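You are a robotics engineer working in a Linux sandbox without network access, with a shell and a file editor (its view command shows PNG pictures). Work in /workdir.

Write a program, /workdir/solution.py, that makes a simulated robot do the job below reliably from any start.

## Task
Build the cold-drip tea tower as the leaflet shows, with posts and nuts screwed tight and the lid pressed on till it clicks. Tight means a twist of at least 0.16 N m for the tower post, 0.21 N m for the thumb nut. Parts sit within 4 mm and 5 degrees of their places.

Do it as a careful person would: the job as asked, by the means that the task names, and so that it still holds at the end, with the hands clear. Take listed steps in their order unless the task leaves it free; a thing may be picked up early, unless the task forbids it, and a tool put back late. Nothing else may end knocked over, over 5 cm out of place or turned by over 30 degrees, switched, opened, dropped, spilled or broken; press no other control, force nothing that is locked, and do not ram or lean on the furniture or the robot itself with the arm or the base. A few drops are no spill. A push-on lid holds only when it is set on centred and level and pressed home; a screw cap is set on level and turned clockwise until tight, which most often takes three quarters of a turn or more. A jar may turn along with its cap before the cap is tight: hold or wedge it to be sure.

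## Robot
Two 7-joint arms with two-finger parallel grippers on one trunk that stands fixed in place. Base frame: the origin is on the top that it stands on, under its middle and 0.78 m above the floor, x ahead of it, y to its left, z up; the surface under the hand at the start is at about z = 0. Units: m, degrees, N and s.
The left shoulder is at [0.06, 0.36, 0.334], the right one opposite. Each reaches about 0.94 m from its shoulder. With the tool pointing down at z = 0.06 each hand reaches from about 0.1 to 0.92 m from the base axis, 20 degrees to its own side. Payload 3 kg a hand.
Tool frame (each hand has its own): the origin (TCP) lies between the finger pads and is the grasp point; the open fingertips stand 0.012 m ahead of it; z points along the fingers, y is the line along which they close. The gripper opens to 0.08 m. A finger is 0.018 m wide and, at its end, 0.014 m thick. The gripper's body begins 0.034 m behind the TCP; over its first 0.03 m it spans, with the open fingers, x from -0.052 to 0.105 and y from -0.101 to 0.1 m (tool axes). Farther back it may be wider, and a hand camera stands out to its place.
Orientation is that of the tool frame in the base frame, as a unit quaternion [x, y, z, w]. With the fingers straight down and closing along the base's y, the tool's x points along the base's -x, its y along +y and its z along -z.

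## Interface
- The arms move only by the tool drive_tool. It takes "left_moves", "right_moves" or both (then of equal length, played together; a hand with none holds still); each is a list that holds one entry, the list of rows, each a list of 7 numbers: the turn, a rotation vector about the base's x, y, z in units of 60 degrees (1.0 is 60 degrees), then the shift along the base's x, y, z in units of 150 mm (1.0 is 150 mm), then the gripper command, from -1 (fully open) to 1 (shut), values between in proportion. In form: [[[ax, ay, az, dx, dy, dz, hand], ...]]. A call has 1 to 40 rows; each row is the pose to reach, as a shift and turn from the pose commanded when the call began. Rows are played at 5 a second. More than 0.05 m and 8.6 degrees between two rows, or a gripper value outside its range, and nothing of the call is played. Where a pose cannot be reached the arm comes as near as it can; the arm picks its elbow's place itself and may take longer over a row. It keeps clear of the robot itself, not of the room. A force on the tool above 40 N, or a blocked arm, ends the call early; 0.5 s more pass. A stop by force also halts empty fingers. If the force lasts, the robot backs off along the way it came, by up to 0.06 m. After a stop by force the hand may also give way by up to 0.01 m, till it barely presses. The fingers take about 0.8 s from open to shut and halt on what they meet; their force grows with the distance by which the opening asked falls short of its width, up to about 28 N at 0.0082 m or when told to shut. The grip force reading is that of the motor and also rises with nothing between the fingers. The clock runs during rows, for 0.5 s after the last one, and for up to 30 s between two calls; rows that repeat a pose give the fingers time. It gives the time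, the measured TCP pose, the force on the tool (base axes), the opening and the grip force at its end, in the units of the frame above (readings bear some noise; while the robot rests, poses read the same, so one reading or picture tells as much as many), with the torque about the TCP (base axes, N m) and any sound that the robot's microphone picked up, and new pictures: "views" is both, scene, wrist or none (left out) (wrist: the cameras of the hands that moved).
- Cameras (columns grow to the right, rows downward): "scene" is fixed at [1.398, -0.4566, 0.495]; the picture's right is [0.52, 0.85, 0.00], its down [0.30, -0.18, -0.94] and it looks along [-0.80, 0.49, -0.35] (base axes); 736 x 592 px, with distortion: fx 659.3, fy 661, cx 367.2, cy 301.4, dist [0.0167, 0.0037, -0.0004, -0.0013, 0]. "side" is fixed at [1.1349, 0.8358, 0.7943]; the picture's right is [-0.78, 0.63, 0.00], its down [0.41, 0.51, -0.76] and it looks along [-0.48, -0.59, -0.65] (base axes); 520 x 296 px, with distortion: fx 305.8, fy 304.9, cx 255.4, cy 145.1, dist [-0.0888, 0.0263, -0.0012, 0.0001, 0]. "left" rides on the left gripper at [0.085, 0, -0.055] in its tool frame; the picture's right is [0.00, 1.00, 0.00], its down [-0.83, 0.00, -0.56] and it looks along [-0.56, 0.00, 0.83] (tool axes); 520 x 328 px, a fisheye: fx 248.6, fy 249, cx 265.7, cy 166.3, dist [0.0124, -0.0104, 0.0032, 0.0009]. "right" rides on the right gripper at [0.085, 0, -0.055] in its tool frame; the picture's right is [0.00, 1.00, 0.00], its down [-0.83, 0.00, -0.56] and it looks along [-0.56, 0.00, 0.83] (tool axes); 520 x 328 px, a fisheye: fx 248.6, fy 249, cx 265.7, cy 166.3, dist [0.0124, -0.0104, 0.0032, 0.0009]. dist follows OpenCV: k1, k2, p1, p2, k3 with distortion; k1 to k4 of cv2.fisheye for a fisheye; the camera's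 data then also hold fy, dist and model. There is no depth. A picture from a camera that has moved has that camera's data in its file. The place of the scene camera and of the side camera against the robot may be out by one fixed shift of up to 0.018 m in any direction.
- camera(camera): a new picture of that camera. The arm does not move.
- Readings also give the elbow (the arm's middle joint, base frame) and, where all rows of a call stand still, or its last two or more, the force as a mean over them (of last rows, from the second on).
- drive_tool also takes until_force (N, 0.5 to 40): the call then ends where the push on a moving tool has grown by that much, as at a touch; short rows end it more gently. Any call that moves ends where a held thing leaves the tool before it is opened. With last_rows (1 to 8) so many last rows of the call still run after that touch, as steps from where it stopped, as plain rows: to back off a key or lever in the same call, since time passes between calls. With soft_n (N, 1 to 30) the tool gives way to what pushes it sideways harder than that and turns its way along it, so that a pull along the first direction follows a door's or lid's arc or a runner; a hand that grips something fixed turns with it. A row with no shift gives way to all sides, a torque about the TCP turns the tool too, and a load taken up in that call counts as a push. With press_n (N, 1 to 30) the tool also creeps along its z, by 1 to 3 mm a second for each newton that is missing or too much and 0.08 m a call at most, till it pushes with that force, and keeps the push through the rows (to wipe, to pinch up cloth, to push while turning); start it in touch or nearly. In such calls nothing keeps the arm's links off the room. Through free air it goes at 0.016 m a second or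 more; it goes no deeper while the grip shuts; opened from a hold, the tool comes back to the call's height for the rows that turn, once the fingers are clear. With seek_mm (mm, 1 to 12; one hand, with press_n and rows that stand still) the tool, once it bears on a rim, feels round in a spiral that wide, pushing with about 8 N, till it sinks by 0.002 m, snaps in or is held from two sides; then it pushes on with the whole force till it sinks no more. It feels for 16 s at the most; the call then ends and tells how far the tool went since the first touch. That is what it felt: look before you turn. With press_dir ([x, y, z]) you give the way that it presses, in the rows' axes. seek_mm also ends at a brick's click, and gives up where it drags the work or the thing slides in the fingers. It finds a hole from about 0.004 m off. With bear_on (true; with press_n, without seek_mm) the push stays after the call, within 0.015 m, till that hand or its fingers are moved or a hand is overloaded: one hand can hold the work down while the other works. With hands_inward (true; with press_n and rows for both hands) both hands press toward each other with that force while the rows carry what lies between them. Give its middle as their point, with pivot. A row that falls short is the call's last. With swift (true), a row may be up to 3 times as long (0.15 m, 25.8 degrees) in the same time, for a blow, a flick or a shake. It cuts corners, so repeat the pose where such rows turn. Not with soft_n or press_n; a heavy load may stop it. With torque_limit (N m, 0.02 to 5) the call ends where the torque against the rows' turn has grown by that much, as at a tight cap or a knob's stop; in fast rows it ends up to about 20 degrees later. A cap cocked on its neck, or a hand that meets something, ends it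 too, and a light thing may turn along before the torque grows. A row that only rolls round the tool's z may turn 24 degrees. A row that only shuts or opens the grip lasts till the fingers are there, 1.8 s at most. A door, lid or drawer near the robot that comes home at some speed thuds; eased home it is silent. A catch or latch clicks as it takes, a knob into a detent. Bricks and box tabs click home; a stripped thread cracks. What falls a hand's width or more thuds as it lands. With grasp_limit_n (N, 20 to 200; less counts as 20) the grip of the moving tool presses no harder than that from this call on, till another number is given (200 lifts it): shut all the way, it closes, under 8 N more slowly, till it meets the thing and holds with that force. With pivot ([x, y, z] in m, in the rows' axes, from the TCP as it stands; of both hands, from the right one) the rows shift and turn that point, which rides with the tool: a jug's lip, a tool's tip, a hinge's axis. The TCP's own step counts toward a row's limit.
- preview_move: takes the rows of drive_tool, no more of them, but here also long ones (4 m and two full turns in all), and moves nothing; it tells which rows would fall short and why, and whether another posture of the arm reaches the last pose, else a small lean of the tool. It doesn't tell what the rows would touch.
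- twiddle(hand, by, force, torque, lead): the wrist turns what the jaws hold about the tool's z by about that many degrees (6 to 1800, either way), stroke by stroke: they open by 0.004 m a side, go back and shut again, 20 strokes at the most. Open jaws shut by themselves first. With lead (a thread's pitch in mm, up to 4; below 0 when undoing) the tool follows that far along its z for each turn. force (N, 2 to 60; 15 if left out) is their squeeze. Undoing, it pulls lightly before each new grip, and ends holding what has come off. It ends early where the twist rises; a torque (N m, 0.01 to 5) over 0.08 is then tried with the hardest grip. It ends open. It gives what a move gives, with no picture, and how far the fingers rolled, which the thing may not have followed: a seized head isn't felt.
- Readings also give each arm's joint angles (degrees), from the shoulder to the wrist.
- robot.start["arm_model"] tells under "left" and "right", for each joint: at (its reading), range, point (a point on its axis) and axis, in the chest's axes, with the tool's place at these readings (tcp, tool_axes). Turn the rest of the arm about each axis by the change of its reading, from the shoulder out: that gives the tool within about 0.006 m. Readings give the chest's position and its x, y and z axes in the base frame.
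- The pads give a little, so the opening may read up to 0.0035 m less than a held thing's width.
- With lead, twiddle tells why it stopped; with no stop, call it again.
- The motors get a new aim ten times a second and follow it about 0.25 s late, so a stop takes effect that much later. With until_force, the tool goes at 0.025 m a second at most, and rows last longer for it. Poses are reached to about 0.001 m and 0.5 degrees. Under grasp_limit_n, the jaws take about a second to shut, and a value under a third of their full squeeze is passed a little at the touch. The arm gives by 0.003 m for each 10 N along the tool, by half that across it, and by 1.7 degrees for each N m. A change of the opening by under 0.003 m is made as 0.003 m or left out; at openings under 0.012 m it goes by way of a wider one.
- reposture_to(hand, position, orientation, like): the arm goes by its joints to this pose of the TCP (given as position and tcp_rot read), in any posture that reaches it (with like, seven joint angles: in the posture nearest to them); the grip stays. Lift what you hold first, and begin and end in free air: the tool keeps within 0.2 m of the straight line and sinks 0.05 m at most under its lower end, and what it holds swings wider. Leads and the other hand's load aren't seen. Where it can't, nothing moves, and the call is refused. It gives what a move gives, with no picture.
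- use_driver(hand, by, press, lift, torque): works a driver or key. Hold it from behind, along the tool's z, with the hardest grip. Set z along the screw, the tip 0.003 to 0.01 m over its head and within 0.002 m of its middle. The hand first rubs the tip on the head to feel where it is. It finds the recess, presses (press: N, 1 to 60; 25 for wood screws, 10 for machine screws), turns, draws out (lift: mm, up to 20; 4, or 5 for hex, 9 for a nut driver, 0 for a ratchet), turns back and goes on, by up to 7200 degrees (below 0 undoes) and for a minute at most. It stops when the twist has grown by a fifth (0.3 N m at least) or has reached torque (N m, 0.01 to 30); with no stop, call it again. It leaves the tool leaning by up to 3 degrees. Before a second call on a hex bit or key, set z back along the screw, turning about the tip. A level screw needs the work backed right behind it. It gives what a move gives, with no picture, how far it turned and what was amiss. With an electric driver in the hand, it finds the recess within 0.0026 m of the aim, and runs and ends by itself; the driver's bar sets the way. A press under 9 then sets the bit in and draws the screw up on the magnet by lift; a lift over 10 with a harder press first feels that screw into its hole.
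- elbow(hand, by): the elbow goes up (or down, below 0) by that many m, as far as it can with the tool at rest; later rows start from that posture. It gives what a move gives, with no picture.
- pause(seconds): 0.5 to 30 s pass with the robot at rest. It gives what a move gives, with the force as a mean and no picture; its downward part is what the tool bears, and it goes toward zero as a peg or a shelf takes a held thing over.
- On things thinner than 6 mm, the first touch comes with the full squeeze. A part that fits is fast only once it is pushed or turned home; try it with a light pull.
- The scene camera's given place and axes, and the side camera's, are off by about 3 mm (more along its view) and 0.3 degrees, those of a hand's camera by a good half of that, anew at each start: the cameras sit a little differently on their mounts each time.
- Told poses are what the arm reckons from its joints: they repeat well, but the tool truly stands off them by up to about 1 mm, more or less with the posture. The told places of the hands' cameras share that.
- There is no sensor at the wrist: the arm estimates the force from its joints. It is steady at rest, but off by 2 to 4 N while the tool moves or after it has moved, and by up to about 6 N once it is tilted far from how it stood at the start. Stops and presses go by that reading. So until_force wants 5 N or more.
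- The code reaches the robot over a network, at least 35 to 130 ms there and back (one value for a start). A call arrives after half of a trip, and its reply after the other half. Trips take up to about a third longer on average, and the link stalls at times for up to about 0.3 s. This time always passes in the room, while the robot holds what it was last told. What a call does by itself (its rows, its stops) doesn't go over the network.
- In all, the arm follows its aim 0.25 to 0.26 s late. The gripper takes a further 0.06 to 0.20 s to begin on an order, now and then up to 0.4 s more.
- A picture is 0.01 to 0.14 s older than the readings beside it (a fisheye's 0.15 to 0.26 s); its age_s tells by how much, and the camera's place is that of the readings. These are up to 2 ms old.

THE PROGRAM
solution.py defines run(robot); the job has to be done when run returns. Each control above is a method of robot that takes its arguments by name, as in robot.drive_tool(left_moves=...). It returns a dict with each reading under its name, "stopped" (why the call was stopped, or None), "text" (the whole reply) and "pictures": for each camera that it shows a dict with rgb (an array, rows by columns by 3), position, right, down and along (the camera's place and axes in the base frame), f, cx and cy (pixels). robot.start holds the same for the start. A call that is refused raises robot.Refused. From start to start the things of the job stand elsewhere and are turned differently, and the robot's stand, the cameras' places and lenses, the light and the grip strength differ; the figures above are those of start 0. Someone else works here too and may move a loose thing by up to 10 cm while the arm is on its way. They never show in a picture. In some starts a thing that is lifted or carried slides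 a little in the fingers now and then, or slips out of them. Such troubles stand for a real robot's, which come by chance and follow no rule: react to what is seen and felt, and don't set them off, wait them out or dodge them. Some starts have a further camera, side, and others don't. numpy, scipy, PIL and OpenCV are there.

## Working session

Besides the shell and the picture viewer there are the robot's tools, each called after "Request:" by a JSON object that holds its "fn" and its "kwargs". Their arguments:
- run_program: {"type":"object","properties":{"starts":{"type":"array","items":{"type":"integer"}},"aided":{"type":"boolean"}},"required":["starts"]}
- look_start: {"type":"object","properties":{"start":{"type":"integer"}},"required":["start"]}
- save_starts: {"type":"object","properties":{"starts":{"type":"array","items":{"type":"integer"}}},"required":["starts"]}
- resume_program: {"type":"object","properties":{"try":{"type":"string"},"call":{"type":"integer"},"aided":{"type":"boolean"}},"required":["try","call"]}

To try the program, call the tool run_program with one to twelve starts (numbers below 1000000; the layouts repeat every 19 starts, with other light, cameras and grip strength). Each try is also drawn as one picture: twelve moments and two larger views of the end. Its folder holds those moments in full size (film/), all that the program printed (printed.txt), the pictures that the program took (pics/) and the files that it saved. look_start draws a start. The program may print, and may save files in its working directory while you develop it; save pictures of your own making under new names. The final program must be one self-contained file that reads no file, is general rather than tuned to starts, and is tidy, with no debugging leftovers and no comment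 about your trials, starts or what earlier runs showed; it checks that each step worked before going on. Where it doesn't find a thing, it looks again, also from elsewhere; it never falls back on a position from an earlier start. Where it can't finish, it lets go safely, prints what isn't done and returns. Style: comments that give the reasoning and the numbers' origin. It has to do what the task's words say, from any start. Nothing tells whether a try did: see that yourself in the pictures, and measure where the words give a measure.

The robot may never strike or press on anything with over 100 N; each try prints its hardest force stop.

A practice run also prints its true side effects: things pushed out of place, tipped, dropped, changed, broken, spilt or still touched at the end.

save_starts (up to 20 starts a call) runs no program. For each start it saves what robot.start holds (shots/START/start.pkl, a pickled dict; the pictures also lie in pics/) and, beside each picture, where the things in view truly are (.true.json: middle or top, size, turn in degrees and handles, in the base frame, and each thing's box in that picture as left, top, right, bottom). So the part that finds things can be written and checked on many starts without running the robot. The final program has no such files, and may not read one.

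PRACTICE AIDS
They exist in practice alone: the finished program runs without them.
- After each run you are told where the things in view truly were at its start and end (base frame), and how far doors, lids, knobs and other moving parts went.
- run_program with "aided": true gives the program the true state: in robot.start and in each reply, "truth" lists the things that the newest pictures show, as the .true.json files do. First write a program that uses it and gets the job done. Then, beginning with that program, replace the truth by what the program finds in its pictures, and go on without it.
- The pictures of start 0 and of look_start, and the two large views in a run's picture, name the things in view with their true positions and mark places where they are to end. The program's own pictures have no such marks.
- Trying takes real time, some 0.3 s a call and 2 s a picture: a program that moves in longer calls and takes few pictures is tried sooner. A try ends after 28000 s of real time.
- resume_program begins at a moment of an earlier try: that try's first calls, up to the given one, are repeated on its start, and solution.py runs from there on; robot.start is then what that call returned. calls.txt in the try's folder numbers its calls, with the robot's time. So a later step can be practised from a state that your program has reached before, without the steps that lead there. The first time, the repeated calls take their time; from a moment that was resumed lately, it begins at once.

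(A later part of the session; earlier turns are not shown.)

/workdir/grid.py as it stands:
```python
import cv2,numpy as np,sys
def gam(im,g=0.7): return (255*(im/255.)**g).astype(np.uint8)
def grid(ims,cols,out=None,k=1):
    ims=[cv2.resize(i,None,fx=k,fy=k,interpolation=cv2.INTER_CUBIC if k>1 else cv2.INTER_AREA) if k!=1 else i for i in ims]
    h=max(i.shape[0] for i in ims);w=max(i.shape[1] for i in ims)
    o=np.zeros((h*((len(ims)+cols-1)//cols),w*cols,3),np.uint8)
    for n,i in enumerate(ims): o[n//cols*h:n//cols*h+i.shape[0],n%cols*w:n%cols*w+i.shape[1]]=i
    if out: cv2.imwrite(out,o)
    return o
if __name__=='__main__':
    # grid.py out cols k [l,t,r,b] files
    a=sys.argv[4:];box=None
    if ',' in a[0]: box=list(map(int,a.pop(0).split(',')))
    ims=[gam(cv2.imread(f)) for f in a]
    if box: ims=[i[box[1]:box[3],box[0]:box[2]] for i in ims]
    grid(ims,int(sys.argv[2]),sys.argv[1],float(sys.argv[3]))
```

```bash
cd /workdir && cat src/g_bench.py
```

```text
# ---------------------------------------------------------------- the table and what is on it

KIT = [POST, POST, CARAFE, FUNNEL, PALE_SHELF, CHAMBER, STONE, SPREADER, DARK_SHELF, NUT, NUT, TANK, LID]
BYSTANDERS = [BLOCK, BOWL, BOWL, BOWL]
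CLEAR_CUT = (BASE, BLOCK, CARAFE, FUNNEL, STONE, SPREADER, NUT, LID)     # sharp edges, known height
IN_REACH = (0.12, -0.70), (0.98, 0.80)      # corners of the part of the table that is searched

# Where the right camera looks from (x, y, yaw), in three directions for the calibration;
# the left one's places mirror these about the middle of the searched part.
STATIONS = ((0.40, -0.28, 0), (0.64, -0.42, 0), (0.64, -0.12, 0), (0.55, -0.10, 90),
            (0.50, -0.12, 180), (0.56, -0.44, 150), (0.76, -0.27, 180))
STATION_HEIGHT, STATION_PITCH = 0.41, 20    # the fingers pass well over the leaflet, the tallest thing
SURVEY_OFFSETS = ((0, 0, 0), (-0.04, 0.08, 30), (0.02, -0.08, -30))
# Yaws and pitches for a close look from the robot's side; with the last the hand is behind the camera.
AIMS = ((0, 0), (-25, 0), (25, 0), (0, -20), (180, 60))


class Bench:
    """Both arms and all that is known about the things on the table."""

    def __init__(self, robot):
        self.arms = [Arm(robot, side) for side in ("right", "left")]
        self.parked, self.calibrated = set(), False
        self.surveys, self.chart = 0, None
        self.loose = []         # parts still to be fitted, and things that only stand there
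        self.tower = []         # the base and the parts on it

    def obstacles(self, without=()):
        things = [thing for thing in self.loose + self.tower if thing not in without]
        if not things:          # before the first look, anything up to the leaflet's height may be anywhere
            things = [Thing(Shape("unknown", boxes=board(1.0, 1.6, 0)), shift(0.5, 0, 0.27))]
        return Obstacles(things)

    def park(self, arm):
        """Send an arm out to its own side, where it is in neither the way nor the view."""
        if arm not in self.parked:
            if not self.visit(arm, [tool_pose((0.36, 1.75 * arm.linkage.shoulder[1], 0.42))]):
                raise Failed(f"the {arm.side} arm cannot be sent aside")
            self.parked.add(arm)

    def use(self, arm):
        """Only one arm is over the table at a time."""
        for other in self.arms:
            if other is not arm:
                self.park(other)
        self.parked.discard(arm)

    def nearer_arm(self, thing):
        return min(self.arms, key=lambda arm: np.linalg.norm(thing.middle - arm.linkage.shoulder))

    def visit(self, arm, tools):
        """Go to the best of these tool poses, or as low above it as is clear; gives whether there was one."""
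        obstacles = self.obstacles(without=[arm.load])
        stance = arm.stance(tools, obstacles, arm.opening, approach=0)
        if stance:
            with suppress(NoWay):
                arm.travel(stance, obstacles)
                return True
        return False

    def close_looks(self, arm, point):
        """Pictures of a spot from four sides, each from as near as the hand can get."""
        self.use(arm)
        views = []
        for side in (-90, 0, 90, 180):
            aims = np.array([tool_pose(point, side + yaw, pitch) for yaw, pitch in AIMS])
            if any(self.visit(arm, aims @ shift(*-CAMERA - away * SIGHT)) for away in (0.17, 0.23, 0.32)):
                views.append(arm.look())
        return views

    def overview(self, arm):
        """Pictures of the arm's half of the table; each survey takes them from other places."""
        self.use(arm)
        dx, dy, dyaw = SURVEY_OFFSETS[self.surveys % len(SURVEY_OFFSETS)]
        views = []
        for x, y, yaw in STATIONS:
            if arm.side == "left":
                y, yaw = np.sum(IN_REACH, 0)[1] - y, -yaw
            tool = tool_pose((x + dx, y + dy, STATION_HEIGHT), yaw + dyaw, STATION_PITCH) @ shift(*-CAMERA)
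            if self.visit(arm, [tool, shift(z=0.06) @ tool]):
                views.append(arm.look())
        return views

    def survey(self, places):
        """Look over the whole table; find the base and all that is not yet on it.

        places gives, by shape, further spots on which a missing part may have come to lie.
        """
        views = {arm: self.overview(arm) for arm in self.arms}
        self.surveys += 1
        before, wanted = self.loose, KIT + BYSTANDERS
        for part in self.tower[1:]:
            wanted.remove(part.shape)
        if not self.calibrated:
            self.read_chart(sum(views.values(), []), wanted)
            for arm in self.arms:
                self.calibrate_camera(arm, views[arm])
            self.calibrated = True
        self.read_chart(sum(views.values(), []), wanted)
        doubts = []
        for part in (thing for thing in self.loose if thing.shape in KIT):
            as_before = not before or any(alike(part, old) for old in before)
            if as_before and part.match > SURE or stands_in_block(part):
                wanted.remove(part.shape)
            else:
                doubts.append(part)
        for shape in (shape for shape in wanted if shape in KIT):
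            self.hunt(self.suspects(shape, doubts, places))

    def read_chart(self, views, wanted):
        self.chart = Chart(views, *IN_REACH)
        fixed = scenery(self.chart)
        for base in search(self.chart, [BASE], fixed):
            self.tower = self.tower or [base]
            self.move_tower(onto(self.tower[0], base.pose))
        if not self.tower:
            raise Failed("the tower's base is not to be seen")
        self.loose = fixed + search(self.chart, wanted, fixed + self.tower, self.loose)

    def suspects(self, shape, doubts, places):
        """Guesses for a part that has toppled, fallen or been moved: the chart's first, then in any pose."""
        for guess in doubts:
            if guess.shape is shape and guess in self.loose:
                self.loose.remove(guess)
                yield guess
        known = self.tower + [thing for thing in self.loose if thing.match > SURE or thing.shape in (LEAFLET, shape)]
        guesses = [guess for spots in hiding_places(self.chart, shape, known)
                   for guess in tumbled_guesses(shape, self.chart.views, spots, 4)]
        yield from choose(guesses, [shape] * 3, known)
        if shape in places:
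            yield from tumbled_guesses(shape, self.chart.views, places[shape], 1, self.screens(self.tower[0]))

    def is_phantom(self, thing):
        """Whether a rim in the tower has passed for that of a thing too wide to lie inside it."""
        return thing.shape.radius > 0.025 and any(
            np.linalg.norm((thing.middle - part.middle)[:2]) < 0.02
            and thing.middle[2] + thing.shape.height / 2 < part.at(part.shape.height + 0.007)[2] for part in self.tower)

    def hunt(self, guesses):
        """Look closely at one guess after the other till the part is found."""
        found = []
        for guess in guesses:
            if guess.middle[0] > 0.2:       # behind that stand the robot's own feet
                found += [thing for thing in self.examine(guess) if not self.is_phantom(thing)]
            if any(thing.match > SURE for thing in found):
                break
        self.loose += [thing for thing in ranked(found)[:1] if thing.match > LIKELY]

    def examine(self, guess):
        """The guess and its part in all other tilts there, fitted to close pictures and rated."""
        self.loose.append(guess)        # the hand has to keep clear of it
        views = self.close_looks(self.nearer_arm(guess), guess.middle)
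        self.loose.remove(guess)
        views += nearest_views(guess, self.chart.views, 4 - len(views))
        doubt = np.clip(guess.shape.height / 3, 0.018, 0.036)       # a long part may be misplaced along its sides
        spots = np.append(guess.middle[:2], guess.cloud()[:, 2].min()) + level_shifts(doubt, 0.002)
        screens = self.screens(guess)
        return [settle(guess, views, LOOSE, screens), *tumbled_guesses(guess.shape, views, spots, 11, screens)]

    def calibrate_camera(self, arm, views):
        """Calibrate on the overview, then again with close looks all round one part.

        The overview alone leaves the camera up to 2 mm off along its line of sight.
        """
        marks = [thing for thing in self.loose + self.tower[:1] if thing.shape in CLEAR_CUT
                 and tilt_of(thing.pose) < 1 and agreement([thing], nearest_views(thing, views)) > SEEN]
        if not marks:
            raise Failed(f"the {arm.side} camera sees nothing to be calibrated on")
        calibrate(marks, views)
        near = min(marks, key=lambda thing: np.linalg.norm(thing.middle - arm.linkage.shoulder - 0.55 * EX))
        close = self.close_looks(arm, near.at(near.shape.height))
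        calibrate([thing for thing in marks if agreement([thing], close) > 1.5 * SEEN], views + close)

    def screens(self, *things):
        """What may hide the things: a hand's load, and their neighbours but for those of glass."""
        near = [other for other in self.loose + self.tower if other.shape not in (CARAFE, *VESSELS, TEAPOT)
                and np.linalg.norm((other.middle - things[0].middle)[:2]) < other.shape.radius + 0.1]
        return [other for other in {*near, *(arm.load for arm in self.arms)} if other and other not in things]

    def locate(self, things, views, slack):
        """Correct the pose of a part, or of the whole tower, which should be within a centimetre of it."""
        if not views:
            raise Failed(f"no hand can get a look at the {things[0].name}")
        screens, found = self.screens(*things), [copy(thing) for thing in things]
        slide(found, views, level_shifts(0.01, 0.001), screens)
        fit(found, views, slack, screens)
        here, *along = agreement(found, views[-3:], np.outer((0, -0.005, 0.005), found[0].pose[:3, 0]), screens)
        if here < LIKELY or here < max(along) + 0.03:     # a board that was moved lengthwise keeps its long edges
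            raise Failed(f"the {things[0].name} is not where it was")
        for thing, there in zip(things, found):
            thing.pose, thing.match = there.pose, here

    def move_tower(self, motion):
        for part in self.tower:
            part.pose = motion @ part.pose

    def locate_tower(self, views):
        """The light base creeps when it is worked on. Each fit starts from the table, so errors don't add up.

        Funnel, stone and spreader have 2 to 3 mm of play and bear nothing, so they are left out.
        """
        base = self.tower[0].pose
        self.move_tower(shift(*base[:2, 3]) @ turn(heading(base[:3, 0]) * EZ) @ inverse(base))
        riders = {part: inverse(self.tower[0].pose) @ part.pose
                  for part in self.tower if part.shape in (FUNNEL, STONE, SPREADER)}
        self.locate([part for part in self.tower if part not in riders], views, STANDING)
        for part, place in riders.items():
            part.pose = self.tower[0].pose @ place
```

```bash
cd /workdir && cat src/h_handling.py
```

```text
# ---------------------------------------------------------------- picking up and setting down

Grip = namedtuple("Grip", "width gape pose fits")   # pose: of the tool, in the part's frame
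Plan = namedtuple("Plan", "cost arm grip stance")


def grips(width, height, pitches, fits=True, x=0, spare=9, back=0):
    """Grips (sizes in mm) with the tool pitched either way; those that fit may go onto the tower.

    On a thin part that lies on the table, the tool stays back from the axis so that the fingertips clear.
    """
    return [Grip(width / 1000, (width + 2 * spare) / 1000,
                 tool_pose((x / 1000, 0, height / 1000), 0, signed) @ shift(z=-back / 1000), fits)
            for pitch in pitches for signed in sorted({pitch, -pitch}, reverse=True)]


def shelf_grips(x):
    """The more a shelf leans, the higher and closer the lower finger must stay to clear the table.

    One that leans out of the hand's reach is held by two opposite edges: across 58 by 12 mm, that is at 12 degrees.
    """
    depths = ((15, 9), (17.5, 5.5), (19.5, 4))
    deep, = grips(59, 13, [0], True, x, 6)
    return ([grip for height, spare in depths for grip in grips(58, height, [0], True, x, spare)]
            + [deep._replace(pose=turn(roll * EX, 0.006 * EZ) @ deep.pose) for roll in (12, -12)]
            + [grip for height, spare in depths[1:] for grip in grips(58, height, [0, 20, 40], False, 0, spare)]
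            + [grip for end in (-65, 65) for grip in grips(58, 17.5, [0, 30], False, end, 5.5)])


# The fingertips stand 12 mm past the grip's height. Pitched grips reach farther, and they
# set a toppled vessel upright. The pale shelf is held off its middle, which lets a post rise
# into the gap between the hand's body and its camera.
GRIPS = {
    POST: (grips(14, 193, [0]) + grips(14, 183, [30], False) + grips(22.5, 80, [60, 75, 90], False, back=6)
           + [grip for height in (115, 150, 180) for grip in grips(14, height, [55, 70, 90], False, back=7)]),
    CARAFE: grips(55, 42, [0]) + grips(55, 52, [20]) + grips(55, 58, [0, 35]) + grips(55, 54, [60, 80], False),
    FUNNEL: grips(57, 28, [0, 15, 30, 45]) + grips(57, 22, [60, 75], False),
    PALE_SHELF: shelf_grips(x=-41),
    CHAMBER: grips(52, 56, [0, 20]) + grips(52, 64, [0, 20, 35, 50, 65]) + grips(52, 50, [80, 90, 100]),
    STONE: grips(11.5, 42, [0]) + grips(11.5, 36, [15, 30, 45], False),
    SPREADER: grips(54, 20, [0, 15, 30, 45]) + grips(54, 13, [60, 75], False),
    DARK_SHELF: shelf_grips(x=0),
    NUT: grips(28, 15, [0]) + grips(28, 17, [15, 30, 45], False) + grips(27, 10, [40, 55, 70], False, back=6.5),
    TANK: grips(58, 84, [0]) + grips(58, 96, [20, 35, 50, 65]) + grips(58, 65, [90]) + grips(58, 45, [90]),
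    LID: grips(17.5, 29, [0]) + grips(17.5, 32, [15, 30, 45], False) + grips(58, 12, [45, 70], False),
}

# Grips from below or from the side, for a part that has turned over: the other hand takes it by its top.
CATCHES = {
    POST: grips(22.5, 80, [90, 120], back=6),
    CARAFE: grips(55, 10, [180, 160, 130]),
    FUNNEL: grips(57, 12.5, [180]) + grips(57, 10, [160, 140]) + grips(57, 21, [140, 120]),
    CHAMBER: grips(52, 30, [180, 150, 120]),
    STONE: grips(42, 3, [170, 145, 120]),
    SPREADER: grips(54, 4, [180]) + grips(54, 1, [160, 140]) + grips(54, 12, [140, 120]),
    NUT: grips(28, 1, [180]) + grips(28, -2, [160, 140]) + grips(27, 7, [140], back=7),
    TANK: grips(58, 31, [180, 150]) + grips(58, 45, [120, 90]),
    LID: grips(58, 9, [180, 160, 140, 120]),
}
MEETING = (0.48, 0.0, 0.47)     # midway between the arms, and a hand's half width above the finished tower

# Where a part goes: its foot's place on its support; how far above that it may first touch;
# how far above it the part still stands when the hand lets go; and whether it then slides home.
Seat = namedtuple("Seat", "support place entry proud slides", defaults=(0.0, False))

TOUCH = 6           # the least push that stands out from the force estimate's error of up to 4 N
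# Spots to try, spread like a sunflower's seeds, two to the square mm: a thread catches within 0.7 mm only,
# the other parts within twice that.
PECKS = np.array([0.0004 * np.sqrt(k) * apply(turn(137.5 * k * EZ), EX) for k in range(48)])
THREADED, LEAD = (POST, NUT), 0.00125     # both threads are M8
FIRST_STROKE = 160      # enough for a thread to catch, so that the part stands by itself


def stroke(point, angle, step=23):
    """The motions of a clockwise stroke about the upright axis through a point, sinking with the thread.

    A row that only rolls the tool may turn by up to 24 degrees.
    """
    return [shift(z=-LEAD * done / 360) @ turn(-done * EZ, point) for done in spaced(0, angle, step)[1:]]


def upright(tool):
    """Whether a hand leans so little that its camera shows what lies below the fingers."""
    return tilt_of(tool) > 140


def cost_of(plan):
    return plan.cost if plan else np.inf


def goal_of(seat):
    return seat.support.pose @ seat.place


def tipped(part, rests):
    """Seats on the edge of its foot for a part that lies on its side.

    So near the table a hand cannot swing through a right angle, but a squat part rights itself from 40 degrees.
    """
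    if part.shape in (*BLOCK_SEATS, *SHELVES) or tilt_of(part.pose) < 30:
        return []
    lean = turn(28 * EY, part.shape.drums[0].r_low * EX)
    return [rest._replace(place=turn(yaw * EZ) @ lean) for rest in rests for yaw in range(0, 360, 60)]


def onto(part, goal):
    """The least motion that takes a part to a goal, given that it looks the same turned."""
    if part.shape.is_round:
        return shift(*(goal - part.pose)[:3, 3]) @ turn(swing(part.pose[:3, 2], goal[:3, 2]), part.pose[:3, 3])
    return max(goal @ spins(part.shape) @ inverse(part.pose), key=np.trace)


class Handler(Bench):
    """A bench whose arms carry parts from place to place."""

    def __init__(self, robot):
        super().__init__(robot)
        self.blocked = []       # grasps on the way to which the hand met something unseen
        self.creep = []         # shifts that the tower may yet make, for plans made in advance

    def landing(self, arm, shape, hold, seat, obstacles, opening):
        """The stance in which a part held so is let go on its seat."""
        tools = shift(z=seat.proud) @ goal_of(seat) @ spins(shape) @ inverse(hold)
        threaded = seat.proud and shape in THREADED
        return arm.stance(tools, obstacles, opening, max(seat.entry - seat.proud + 0.035, 0.06),
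                          stroke(goal_of(seat)[:3, 3], FIRST_STROKE) if threaded else ())

    def grasps(self, part, grip):
        """The tool's poses for a grip, but for those with one finger above the other, which would roll the part."""
        tools = part.pose @ spins(part.shape) @ grip.pose
        tools = tools[np.abs(tools[:, 2, 1]) < 0.4]
        for tried in self.blocked:
            same_place = np.linalg.norm(tools[:, :3, 3] - tried[:3, 3], axis=1) < 0.002
            tools = tools[~(same_place & (np.abs(tools[:, :3, 1] @ tried[:3, 1]) > 0.8))]
        return tools

    def plan(self, part, seat, fitting):
        """The cheapest hand and grip that take a part to a seat in one go, or None."""
        crept = [thing.moved(motion) for thing, motion in product(self.tower, self.creep)]
        around, others = Obstacles([*self.loose, *self.tower, *crept, part]), self.obstacles(without=[part])
        best = None
        for grip, arm in product(GRIPS[part.shape], self.arms):
            if grip.fits or not fitting:
                budget = cost_of(best) - 0.7    # the earlier grips are the surer ones
                pick = arm.stance(self.grasps(part, grip), around, grip.gape)
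                if pick and pick.cost < budget:
                    land = self.landing(arm, part.shape, inverse(grip.pose), seat, others, grip.width + 0.01)
                    if land and pick.cost + land.cost < budget:
                        best = Plan(pick.cost + land.cost, arm, grip, pick)
        return best

    def resting_places(self, part):
        """Seats where a part can wait for another hand or grip: in the block, or on bare table."""
        others = [thing for thing in self.loose + self.tower if thing is not part]
        for block in (thing for thing in others if thing.shape is BLOCK):
            for place in BLOCK_SEATS.get(part.shape, ()):
                there = Thing(part.shape, block.pose @ place)
                if not any(overlap(there, thing) for thing in others if thing is not block):
                    yield Seat(block, place, BLOCK_TOP - place[2, 3])
        if part.shape in VESSELS:       # they don't stand on their nozzles
            return
        radius, offsets, yaws = GRIPS[part.shape][0].gape / 2 + 0.01, (-0.06, 0, 0.06), (0, 90)
        if part.shape.is_round:
            radius, offsets, yaws = max(radius, part.shape.radius), [0], [0]
        for place in (turn(yaw * EZ) for yaw in yaws):
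            spots = self.chart.free_spots(others, radius + 0.013, np.outer(offsets, place[:3, 0]))
            reaches = np.array([np.linalg.norm(spots - arm.linkage.shoulder, axis=1) for arm in self.arms])
            strains = np.abs(reaches - np.clip(reaches, 0.55, 0.72))        # neither folded nor stretched
            costs = np.vstack([strains, strains.sum(0)]) + np.linalg.norm(spots - part.middle, axis=1) / 4
            for k in dict.fromkeys(np.argsort(costs)[:, :20].flat):     # the best for either arm, and for both
                yield Seat(Thing(None, shift(*spots[k])), place, 0.003)

    def relay(self, part, future, seat):
        """Bring a part to where a hand can fetch it when the bench has become future; gives whether that could be."""
        rests = list(self.resting_places(part))
        onward = [cost_of(future.plan(Thing(part.shape, goal_of(rest)), seat, fitting=True)) for rest in rests]
        rests = [rests[k] for k in np.argsort(onward) if onward[k] < np.inf]
        for choice in (rests, tipped(part, rests[:8])):
            ways = ((plan, rest) for rest in choice if (plan := self.plan(part, rest, fitting=False)))
            if ways := list(islice(ways, 4)):
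                plan, rest = min(ways, key=lambda way: way[0].cost)
                self.pick(part, plan)
                self.leave(plan.arm, rest)
                return True
        top, others = GRIPS[part.shape][0], self.obstacles(without=[part])
        for grip, (giver, taker) in product(CATCHES.get(part.shape, ()), permutations(self.arms)):
            pick = giver.stance(self.grasps(part, grip), self.obstacles(), grip.gape)
            for rest in rests if pick and self.meeting(giver, taker, part.shape, inverse(grip.pose), grip, top) else ():
                taker.source = self.landing(taker, part.shape, inverse(top.pose), rest, others, top.gape)
                if taker.source:
                    self.pick(part, Plan(pick.cost, giver, grip, pick))
                    self.hand_over(giver, taker, grip, top)
                    self.leave(taker, rest)
                    return True
        return False

    def meeting(self, giver, taker, shape, hold, given, taken):
        """The stances in which the hands face each other with a part between them, or None."""
        facing = shift(*MEETING) @ turn(swing(EZ, EY * giver.linkage.shoulder[1])) @ inverse(taken.pose)
        offer = giver.stance(facing @ spins(shape) @ inverse(hold), self.obstacles(without=[giver.load]),
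                             given.gape, approach=0)
        if not offer:
            return None
        hand = Thing(Shape("hand", boxes=hand_boxes(given.width) + hand_boxes(given.gape)), offer.tool)
        tools = facing @ spins(shape) @ taken.pose
        room = Obstacles([hand]).hand_gaps(tools, taken.width).min(1)      # most where the jaws are crossed
        ready = taker.stance(tools[room > max(0.9 * room.max(), 0.002)] @ shift(z=-0.1),
                             self.obstacles(without=[giver.load]), taken.gape, 0, [shift(*0.1 * tools[0, :3, 2])])
        return ready and (offer, ready, hand)

    def hand_over(self, giver, taker, given, taken):
        """Pass the load from one hand's grip to the other's, and draw the hands apart whatever happens."""
        part, meeting = giver.load, self.meeting(giver, taker, giver.load.shape, giver.hold, given, taken)
        if not meeting:
            raise Failed(f"the {part.name} cannot be handed over as it sits in the fingers")
        offer, ready, hand = meeting
        giver.travel(offer, self.obstacles(without=[part]))
        self.parked.discard(taker)
        taker.set_fingers(taken.gape)
        taker.travel(ready, Obstacles([*self.loose, *self.tower, hand]))
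        self.measure_hold(giver, giver.look())
        grasp = max(part.pose @ spins(part.shape) @ taken.pose, key=lambda tool: np.trace(inverse(tool) @ taker.tool))
        try:
            taker.move(grasp @ shift(z=-0.07))
            if not taker.lower(grasp):
                raise Failed(f"the hands met each other over the {part.name}")
            taker.grip(taken.width)
            giver.load, taker.load, taker.hold = None, part, inverse(taker.tool) @ part.pose
        finally:
            for arm in sorted(self.arms, key=lambda arm: bool(arm.load)):
                if not arm.load:
                    arm.set_fingers(min(arm.opening + 0.016, WIDE_OPEN))
                arm.drive(arm.way(arm.tool @ shift(z=-0.1), speed=0.06))
        self.use(taker)
        self.measure_hold(taker, taker.look())

    def pick(self, part, plan):
        """Grip and lift a part. It is looked at twice on the way down, since it may have been moved."""
        arm = plan.arm
        self.use(arm)
        arm.travel(plan.stance, self.obstacles(), 0.08)
        grasp = inverse(part.pose) @ plan.stance.tool
        just_over = max(part.cloud()[:, 2].max() + 0.018 - plan.stance.tool[2, 3], 0.02)
        views = []
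        for rise in (0.08, min(just_over, 0.06)):
            arm.move(shift(z=rise) @ part.pose @ grasp, opening=plan.grip.gape)
            views.append(arm.look())
            self.locate([part], views[-1:], freedom(part))
        self.locate([part], views, freedom(part))
        arm.move(shift(z=rise) @ part.pose @ grasp)
        if not arm.lower(part.pose @ grasp):
            self.blocked.append(part.pose @ grasp)
            raise Failed(f"the {arm.side} hand met something beside the {part.name}")
        arm.grip(plan.grip.width)
        off_centre = apply(inverse(arm.tool), apply(part.pose, grasp[:3, 3]))[1]
        arm.load, arm.hold = part, shift(y=-off_centre) @ inverse(arm.tool) @ part.pose
        arm.source = Stance(0, arm.tool, arm.joints)
        arm.move(shift(z=0.06) @ arm.tool, speed=0.06)
        self.measure_hold(arm, arm.look())

    def measure_hold(self, arm, view):
        """See how the load sits: between flat pads it can slide, and pivot about the line that joins them."""
        part, (x, y, z, tcp) = arm.load, arm.tool[:3].T
        screens = self.screens(part)
        modes = np.kron(np.eye(2), arm.tool[:3, :3]) * (0.002, 0.001, 0.002, 0.3, 2, 0.3)
        slips = lattice(spaced(-0.018, 0.018, 0.0015), spaced(-0.012, 0.036, 0.0015)) @ (x, z)
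        tried = [part.moved(turn(pivot * y, tcp)) for pivot in (*range(-7, 8), *range(-100, 101, 4))]
        tried.sort(key=lambda thing: -slide([thing], [view], slips, screens))
        tried = [copy(part)] + tried[:3]
        for thing in tried:
            fit([thing], [view], modes, screens, (4, 3, 2, 1.5), tcp)
            judge(thing, [view], screens)

        def merit(thing):   # most often nothing has slipped, and a rim next to the part can look like it pivoted
            pivot = np.linalg.norm(turn_between(part.pose, thing.pose))
            return thing.match + 0.03 * (thing is tried[0]) - min(pivot / 150, 0.15)

        best = max(tried, key=merit)
        if best.match < SEEN:
            raise Failed(f"the {part.name} is not seen in the fingers")
        part.pose, part.match, arm.hold = best.pose, best.match, inverse(arm.tool) @ best.pose

    def check_load(self, arm, seat, views=()):
        """Measure the load and its support in one picture, so that the camera's own error drops out."""
        view = arm.look()
        self.measure_hold(arm, view)
        if upright(arm.tool) and seat.support in self.tower:
            self.locate_tower([*views, view])
        elif upright(arm.tool) and seat.support in self.loose:
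            with suppress(Failed):      # from close by, the ends of the block may be out of the picture
                self.locate([seat.support], [view], STANDING)

    def set_down(self, arm, seat):
        """Bring the load onto a seat, planning anew when it turns in the fingers on the way."""
        pecks = iter(PECKS if arm.load.shape in THREADED else 2 * PECKS[:16])
        for _ in range(4):
            with suppress(Turned):
                return self.carry_to(arm, seat, pecks)
        return self.carry_to(arm, seat, pecks)

    def carry_to(self, arm, seat, pecks):
        """Carry the load to a seat and lower it there by touch.

        Where it catches, it is lifted and tried beside: sliding it about would drag the light base along.
        """
        part, obstacles = arm.load, self.obstacles(without=[arm.load])
        leeway = shift(z=0.002)     # a plan that only just cleared must not fail on the measurement's noise
        stance = self.landing(arm, part.shape, leeway @ arm.hold, seat, obstacles, arm.opening + 0.01)
        if not stance:
            raise Failed(f"the {part.name} cannot be set down as it sits in the fingers")
        arm.travel(stance, obstacles, seat.entry - seat.proud + 0.03)

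        def over(height, aside=np.zeros(3)):
            tool = shift(*aside) @ onto(part, shift(z=height) @ goal_of(seat)) @ arm.tool
            if np.linalg.norm(swing(tool[:3, 2], stance.tool[:3, 2])) > 5:      # the stance no longer vouches for it
                raise Turned(f"the {part.name} has turned in the fingers")
            return tool

        self.measure_hold(arm, arm.look())
        views = []
        if part.shape in SHELVES and seat.support in self.tower:       # a shelf hides the tower from straight above
            for aside in np.array([(-0.015, -0.11, 0), (-0.015, 0.11, 0)]) @ arm.tool[:3, :3].T * (1, 1, 0):
                arm.drive(arm.way(over(seat.entry + 0.035), over(seat.entry + 0.035, aside)))
                views.append(arm.look())
        arm.move(over(seat.entry + 0.03), over(seat.entry + 0.012))
        self.check_load(arm, seat, views)
        near = 0.0037 if part.shape in THREADED else 0.0028     # about half of what a miss leaves it too high
        for aside in pecks:
            arm.move(over(seat.entry + 0.006), over(seat.entry + 0.003, aside), speed=0.05)
            overshoot = 0 if seat.slides else 0.003
            touched = arm.drive(arm.way(over(seat.proud - overshoot, aside), speed=0.012), until_force=TOUCH)
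            if part.shape is STONE and not touched:     # behind the chamber's glass it is too faint to be measured
                return
            self.check_load(arm, seat, views)
            if not seat.support.shape and part.shape is not POST and part.cloud()[:, 2].min() < near:
                return      # on the table a squat part rights itself, should it hang askew
            high = part.pose[2, 3] - goal_of(seat)[2, 3] - seat.proud
            if high < near and tilt_of(part.pose) < 4:
                return
            arm.move(shift(z=max(seat.entry - seat.proud - high, 0) + 0.006) @ arm.tool, speed=0.05)
        raise Failed(f"the {part.name} does not go into its place")

    def let_go(self, arm):
        arm.load = None
        arm.set_fingers(min(arm.opening + 0.012, WIDE_OPEN))
        arm.drive(arm.way(shift(z=0.06) @ arm.tool, speed=0.1))

    def leave(self, arm, rest):
        part = arm.load
        self.set_down(arm, rest)
        self.let_go(arm)
        goal = goal_of(rest) if tilt_of(rest.place) < 1 else rest.support.pose
        part.pose = onto(part, goal) @ part.pose

    def put_aside(self, arm):
        """Stand the load on a free place; failing that, lower it by touch where it was taken from."""
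        self.use(arm)
        try:
            self.measure_hold(arm, arm.look())
            obstacles = self.obstacles(without=[arm.load])
            rests = list(self.resting_places(arm.load))
            costs = [cost_of(self.landing(arm, arm.load.shape, arm.hold, rest, obstacles, arm.opening + 0.018))
                     for rest in rests]
            if np.isfinite(costs).any():
                return self.leave(arm, rests[np.argmin(costs)])
        except Failed as trouble:
            print(f"While putting a part aside, {trouble}.")
        if arm.load:
            arm.travel(arm.source, self.obstacles(without=[arm.load]), 0.06)
            arm.lower(arm.source.tool)
        return self.let_go(arm)

    def free_hands(self):
        """After a failure: draw back from the work, and get rid of what is still held."""
        for arm in sorted(self.arms, key=lambda arm: bool(arm.load)):
            if arm.load:
                self.put_aside(arm)
            elif arm not in self.parked:
                self.let_go(arm)
```

```bash
cd /workdir && ls runs/032_start119/pics | grep png | sort -n | sed 's/\.png//; s/_right/R/; s/_left/L/; s/_scene/SC/; s/_side/SD/' | tr '\n' ' '; cat dev.py | head -80
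```

```text
000L 000R 000SC 000SD 005R 007R 010R 012R 015R 017R 020R 024L 027L 029L 032L 034L 037L 039L 044R 048R 051R 053R 057L 060L 062L 065L 070R 072R 078R 084R 086R 090R 097R 099R 105R 112R 114R 116R 118R 120R 123R 125R 128L 131L 133L 135L 137L 139L 142L 146R 149R 151R 154R 157R 159R 161R 163R 165R 167R 169R 173L 175L 177L 179L 181L 184L 188L 190L 199R 201R 203R 206R 208R 210R 212R 215L 217L 220L 222L 224L 226L 228L 231L 233L 235L 237L 241R 243R 245R 247R 249R 251R 253R 256L 259L 261L 263L 265L 267L 269L 273L 275L 280L 282L 284L 287L 294R 296R 301R 304R 306R 309R 316R 318R 323R 325R 327R 330R 334R 343L 349L 355L 361L 368L 374L 380L 386L 395L 416L 418L 423L 428L 430L 433L 437L 442L 449L 455L 461L 467L 473L 480L 486L 494L 517R 519R 523R 525R 527R 529R 531R 533R 535R 538L 541L 543L 545L 547L 549L 553R 555R 557R 559R 562R 564R 566R 568R 570R 572R 574R 576R 578R 580R 582R 585L 587L 589L 591L 593L 595L 597L 601R 603R 605R 607R 612R 614R 619R 625R 627R 630R 633R 637R 639R 644R 647R 649R 652R 655R 661L 663L 669L 672L 674L 676L 678L 682L 685L 689L 691L 696L 699L 701L 704L 707L 713R 715R 720R 723R 725R 730R 736L 738L 743L 746L 748L 751L 754L 758L 760L 765L 769L 771L 773L 775L 778L 781L 784L 786L 791L 794L 796L 799L 803L 810R 817R 823R 829R 835R 841R 847R 853R 859R 865R 872R 880R 899L 901L 903L 905L 910R 912R 914R 916R 918R 920R 922R 926L 928L 930L 932L 934L 936L 938L 941R 944R 947L 949L 951L 953L 956R 958R 961R 963R 965R 967R 969R 972L 974L 976L 978L 980L 982L 985R 987R 989R 991R 994L 996L 998L 1001L 1002L 1004L 1006L 1008L 1010L 1015R 1017R 1019R 1021R 1023R 1025R 1027R 1030L 1032L 1034L 1036L 1038L 1040L 1042L 1045L 1047L 1049L 1051L 1054R 1056R 1058R 1060R 1062R 1064R 1066R 1069L 1071L 1073L 1075L 1077L 1079L 1081L 1084R 1087R 1091L 1093L 1095L 1097L 1098L 1100L 1102L 1104L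 1106L 1111R 1113R 1115R 1117R 1119R 1121R 1123R 1126L 1128L 1130L 1132L 1134L 1136L 1140R 1142R 1144R 1146R 1149L 1151L 1153L 1155L 1158R 1160R 1162R 1164R 1166R 1168R 1170R 1173L 1175L 1177L 1179L 1181L 1183L 1185L 1187L 1189L 1192L 1194L 1195L 1197L 1199L 1201L 1203L 1208R 1210R 1212R 1214R 1216R 1218R 1220R 1223L 1225L 1227L 1229L 1231L 1233L 1235L 1238R 1242R 1244R 1246R 1248R 1250R 1253L 1255L 1257L 1259L 1262R 1264R 1266R 1268R 1270R 1272R 1274R 1277L 1279L 1281L 1283L 1285L 1287L 1290R 1292R 1295R 1297R 1300L 1302L 1304L 1306L 1307L 1309L 1311L 1313L 1315L 1320R 1322R 1324R 1326R 1328R 1330R 1332R 1335L 1337L 1339L 1341L 1343L 1345L 1347L 1350L 1352L 1354L 1356L 1359R 1361R 1363R 1365R 1367R 1369R 1371R 1374L 1376L 1378L 1380L 1382L 1384L 1386L 1389R 1391R 1394L 1396L 1398L 1400L 1401L 1403L 1405L 1407L 1410L """offline helpers: from dev import *"""
import os;os.environ["OMP_NUM_THREADS"]=os.environ["OPENBLAS_NUM_THREADS"]="1"
import glob,pickle,json,time
for f in sorted(glob.glob('/workdir/src/*.py')): exec(compile(open(f).read(),f,'exec'))
from grid import grid,gam
np.set_printoptions(precision=4,suppress=True,linewidth=170)
SH={s.name:s for s in list(globals().values()) if isinstance(s,Shape)}
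def tool_of(st,h):
    T=np.eye(4);T[:3,:3]=Rotation.from_quat(st[h+'_tcp_rot']).as_matrix();T[:3,3]=st[h+'_position'];return T
def true_thing(t):
    s=SH[t['name']];return Thing(s,shift(*t['centre'])@turn(t['yaw']*EZ)@shift(0,0,-t['size'][2]/2))
def load_survey(d):
    L=pickle.load(open(d+'/survey.pkl','rb'));M={'left':np.eye(4),'right':np.eye(4)}
    V=[View(st['pictures'][h],tool_of(st,h),st[h+'_grip_width'],M[h]) for st in L for h in M if h in st['pictures']]
    T={(t['name'],tuple(np.round(t['centre'],2))):t for st in L for t in st['truth'] if 'centre' in t}
    return V,list(T.values())
def draw(v,things,k=3,crop=True,screens=(),pad=12):
    im=cv2.resize(gam(v.image.clip(0,255))[...,::-1],None,fx=k,fy=k,interpolation=cv2.INTER_CUBIC)
    if not things: return im
    u=(v.project(v.outline(things,screens)[0])+.5)*k-.5
    for p in np.round(u).astype(int): im[p[1]:p[1]+1+(k>2.5),p[0]:p[0]+1+(k>2.5)]=(255,0,255)
    if crop and len(u):
        a=np.maximum(u.min(0).astype(int)-int(pad*k),0);b=u.max(0).astype(int)+int(pad*k);im=im[a[1]:b[1],a[0]:b[0]]
    return im
def tiles(ims,cols,size,out='/workdir/v/a.png'):
    grid([cv2.resize(i,None,fx=size/max(i.shape[:2]),fy=size/max(i.shape[:2]),interpolation=cv2.INTER_AREA) for i in ims],cols,out)
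def report(found,T):
    o=[]
    for th in found:
        c=[t for t in T if th.name in t['name']]
        t=min(c,key=lambda t:np.linalg.norm(t['centre']-th.middle)) if c else None
        e='?' if t is None else ','.join('%d'%round(x) for x in (th.middle-t['centre'])*1000)+(' T%d/%d'%(tilt_of(th.pose),t['tilt']) if max(t['tilt'],tilt_of(th.pose))>1 else '')
        o.append(f"{th.name.split()[-1][:4]} {th.match*100:.0f} [{e}]")
    return '; '.join(o)
def load_log(d):
    out=[];M={}
    with open('/workdir/runs/'+d+'/log.pkl','rb') as f:
        while True:
            try: e=pickle.load(f)
            except EOFError: break
            M.setdefault(e['side'],np.eye(4))[:]=e['mount']
            p=dict(e['pic'],rgb=cv2.imdecode(e['pic']['rgb'],1));v=View(p,e['tool'],e['opening'],M[e['side']],next((Thing(SH[n],q) for n,q,k in e['things'] if k=='load'),None))
            v.n=len(out);v.side,v.tag,v.truth,v.opening=e['side'],e['tag'],[t for t in e['truth'] if 'centre' in t],e['opening']
            v.things=[Thing(SH[n],p) for n,p,_ in e['things']];v.load=None;v.tower=[]
            for t,(_,_,k) in zip(v.things,e['things']):
                if k=='load': v.load=t;v.load_then=copy(t)
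                if k=='tower': v.tower.append(t)
            out.append(v)
    return out
def offline(runs,call):
    """Builder on a Mock robot as it stood at that call (arms at their start poses)"""
    import mock
    src=open('/workdir/devhook.py').read();g=dict(globals());exec(src[src.index('def restore'):src.index('def _truth_err')],g)
    return g['restore'](mock.Mock(int(runs[0].split('start')[1])%19),runs,call)
def surveys(d):
    V=[v for v in load_log(d) if 'overview' in v.tag];out=[[]]
    for v in V:
        if out[-1] and (v.n>out[-1][-1].n+1 or (v.side=='right' and out[-1][-1].side=='left')): out.append([])
        out[-1].append(v)
    return out
```

```bash
cd /workdir && cat > pv.py <<'E'
import sys,cv2,glob
from grid import grid,gam
run=sys.argv[1];cols=int(sys.argv[2]);sc=float(sys.argv[3]);ims=[]
for n in sys.argv[4:]:
    f=glob.glob(f'/workdir/runs/{run}/pics/{int(n):03d}_*.png')[0]
    im=gam(cv2.imread(f));im=cv2.resize(im,None,fx=sc,fy=sc,interpolation=cv2.INTER_AREA);cv2.putText(im,n,(4,14),0,.5,(0,255,255));ims.append(im)
grid(ims,cols,'/workdir/v/a.png')
E
python pv.py 032_start119 3 0.8 97 99 105 112 142 173 181 184 188 190 220 287
```

```text
(no output)
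```

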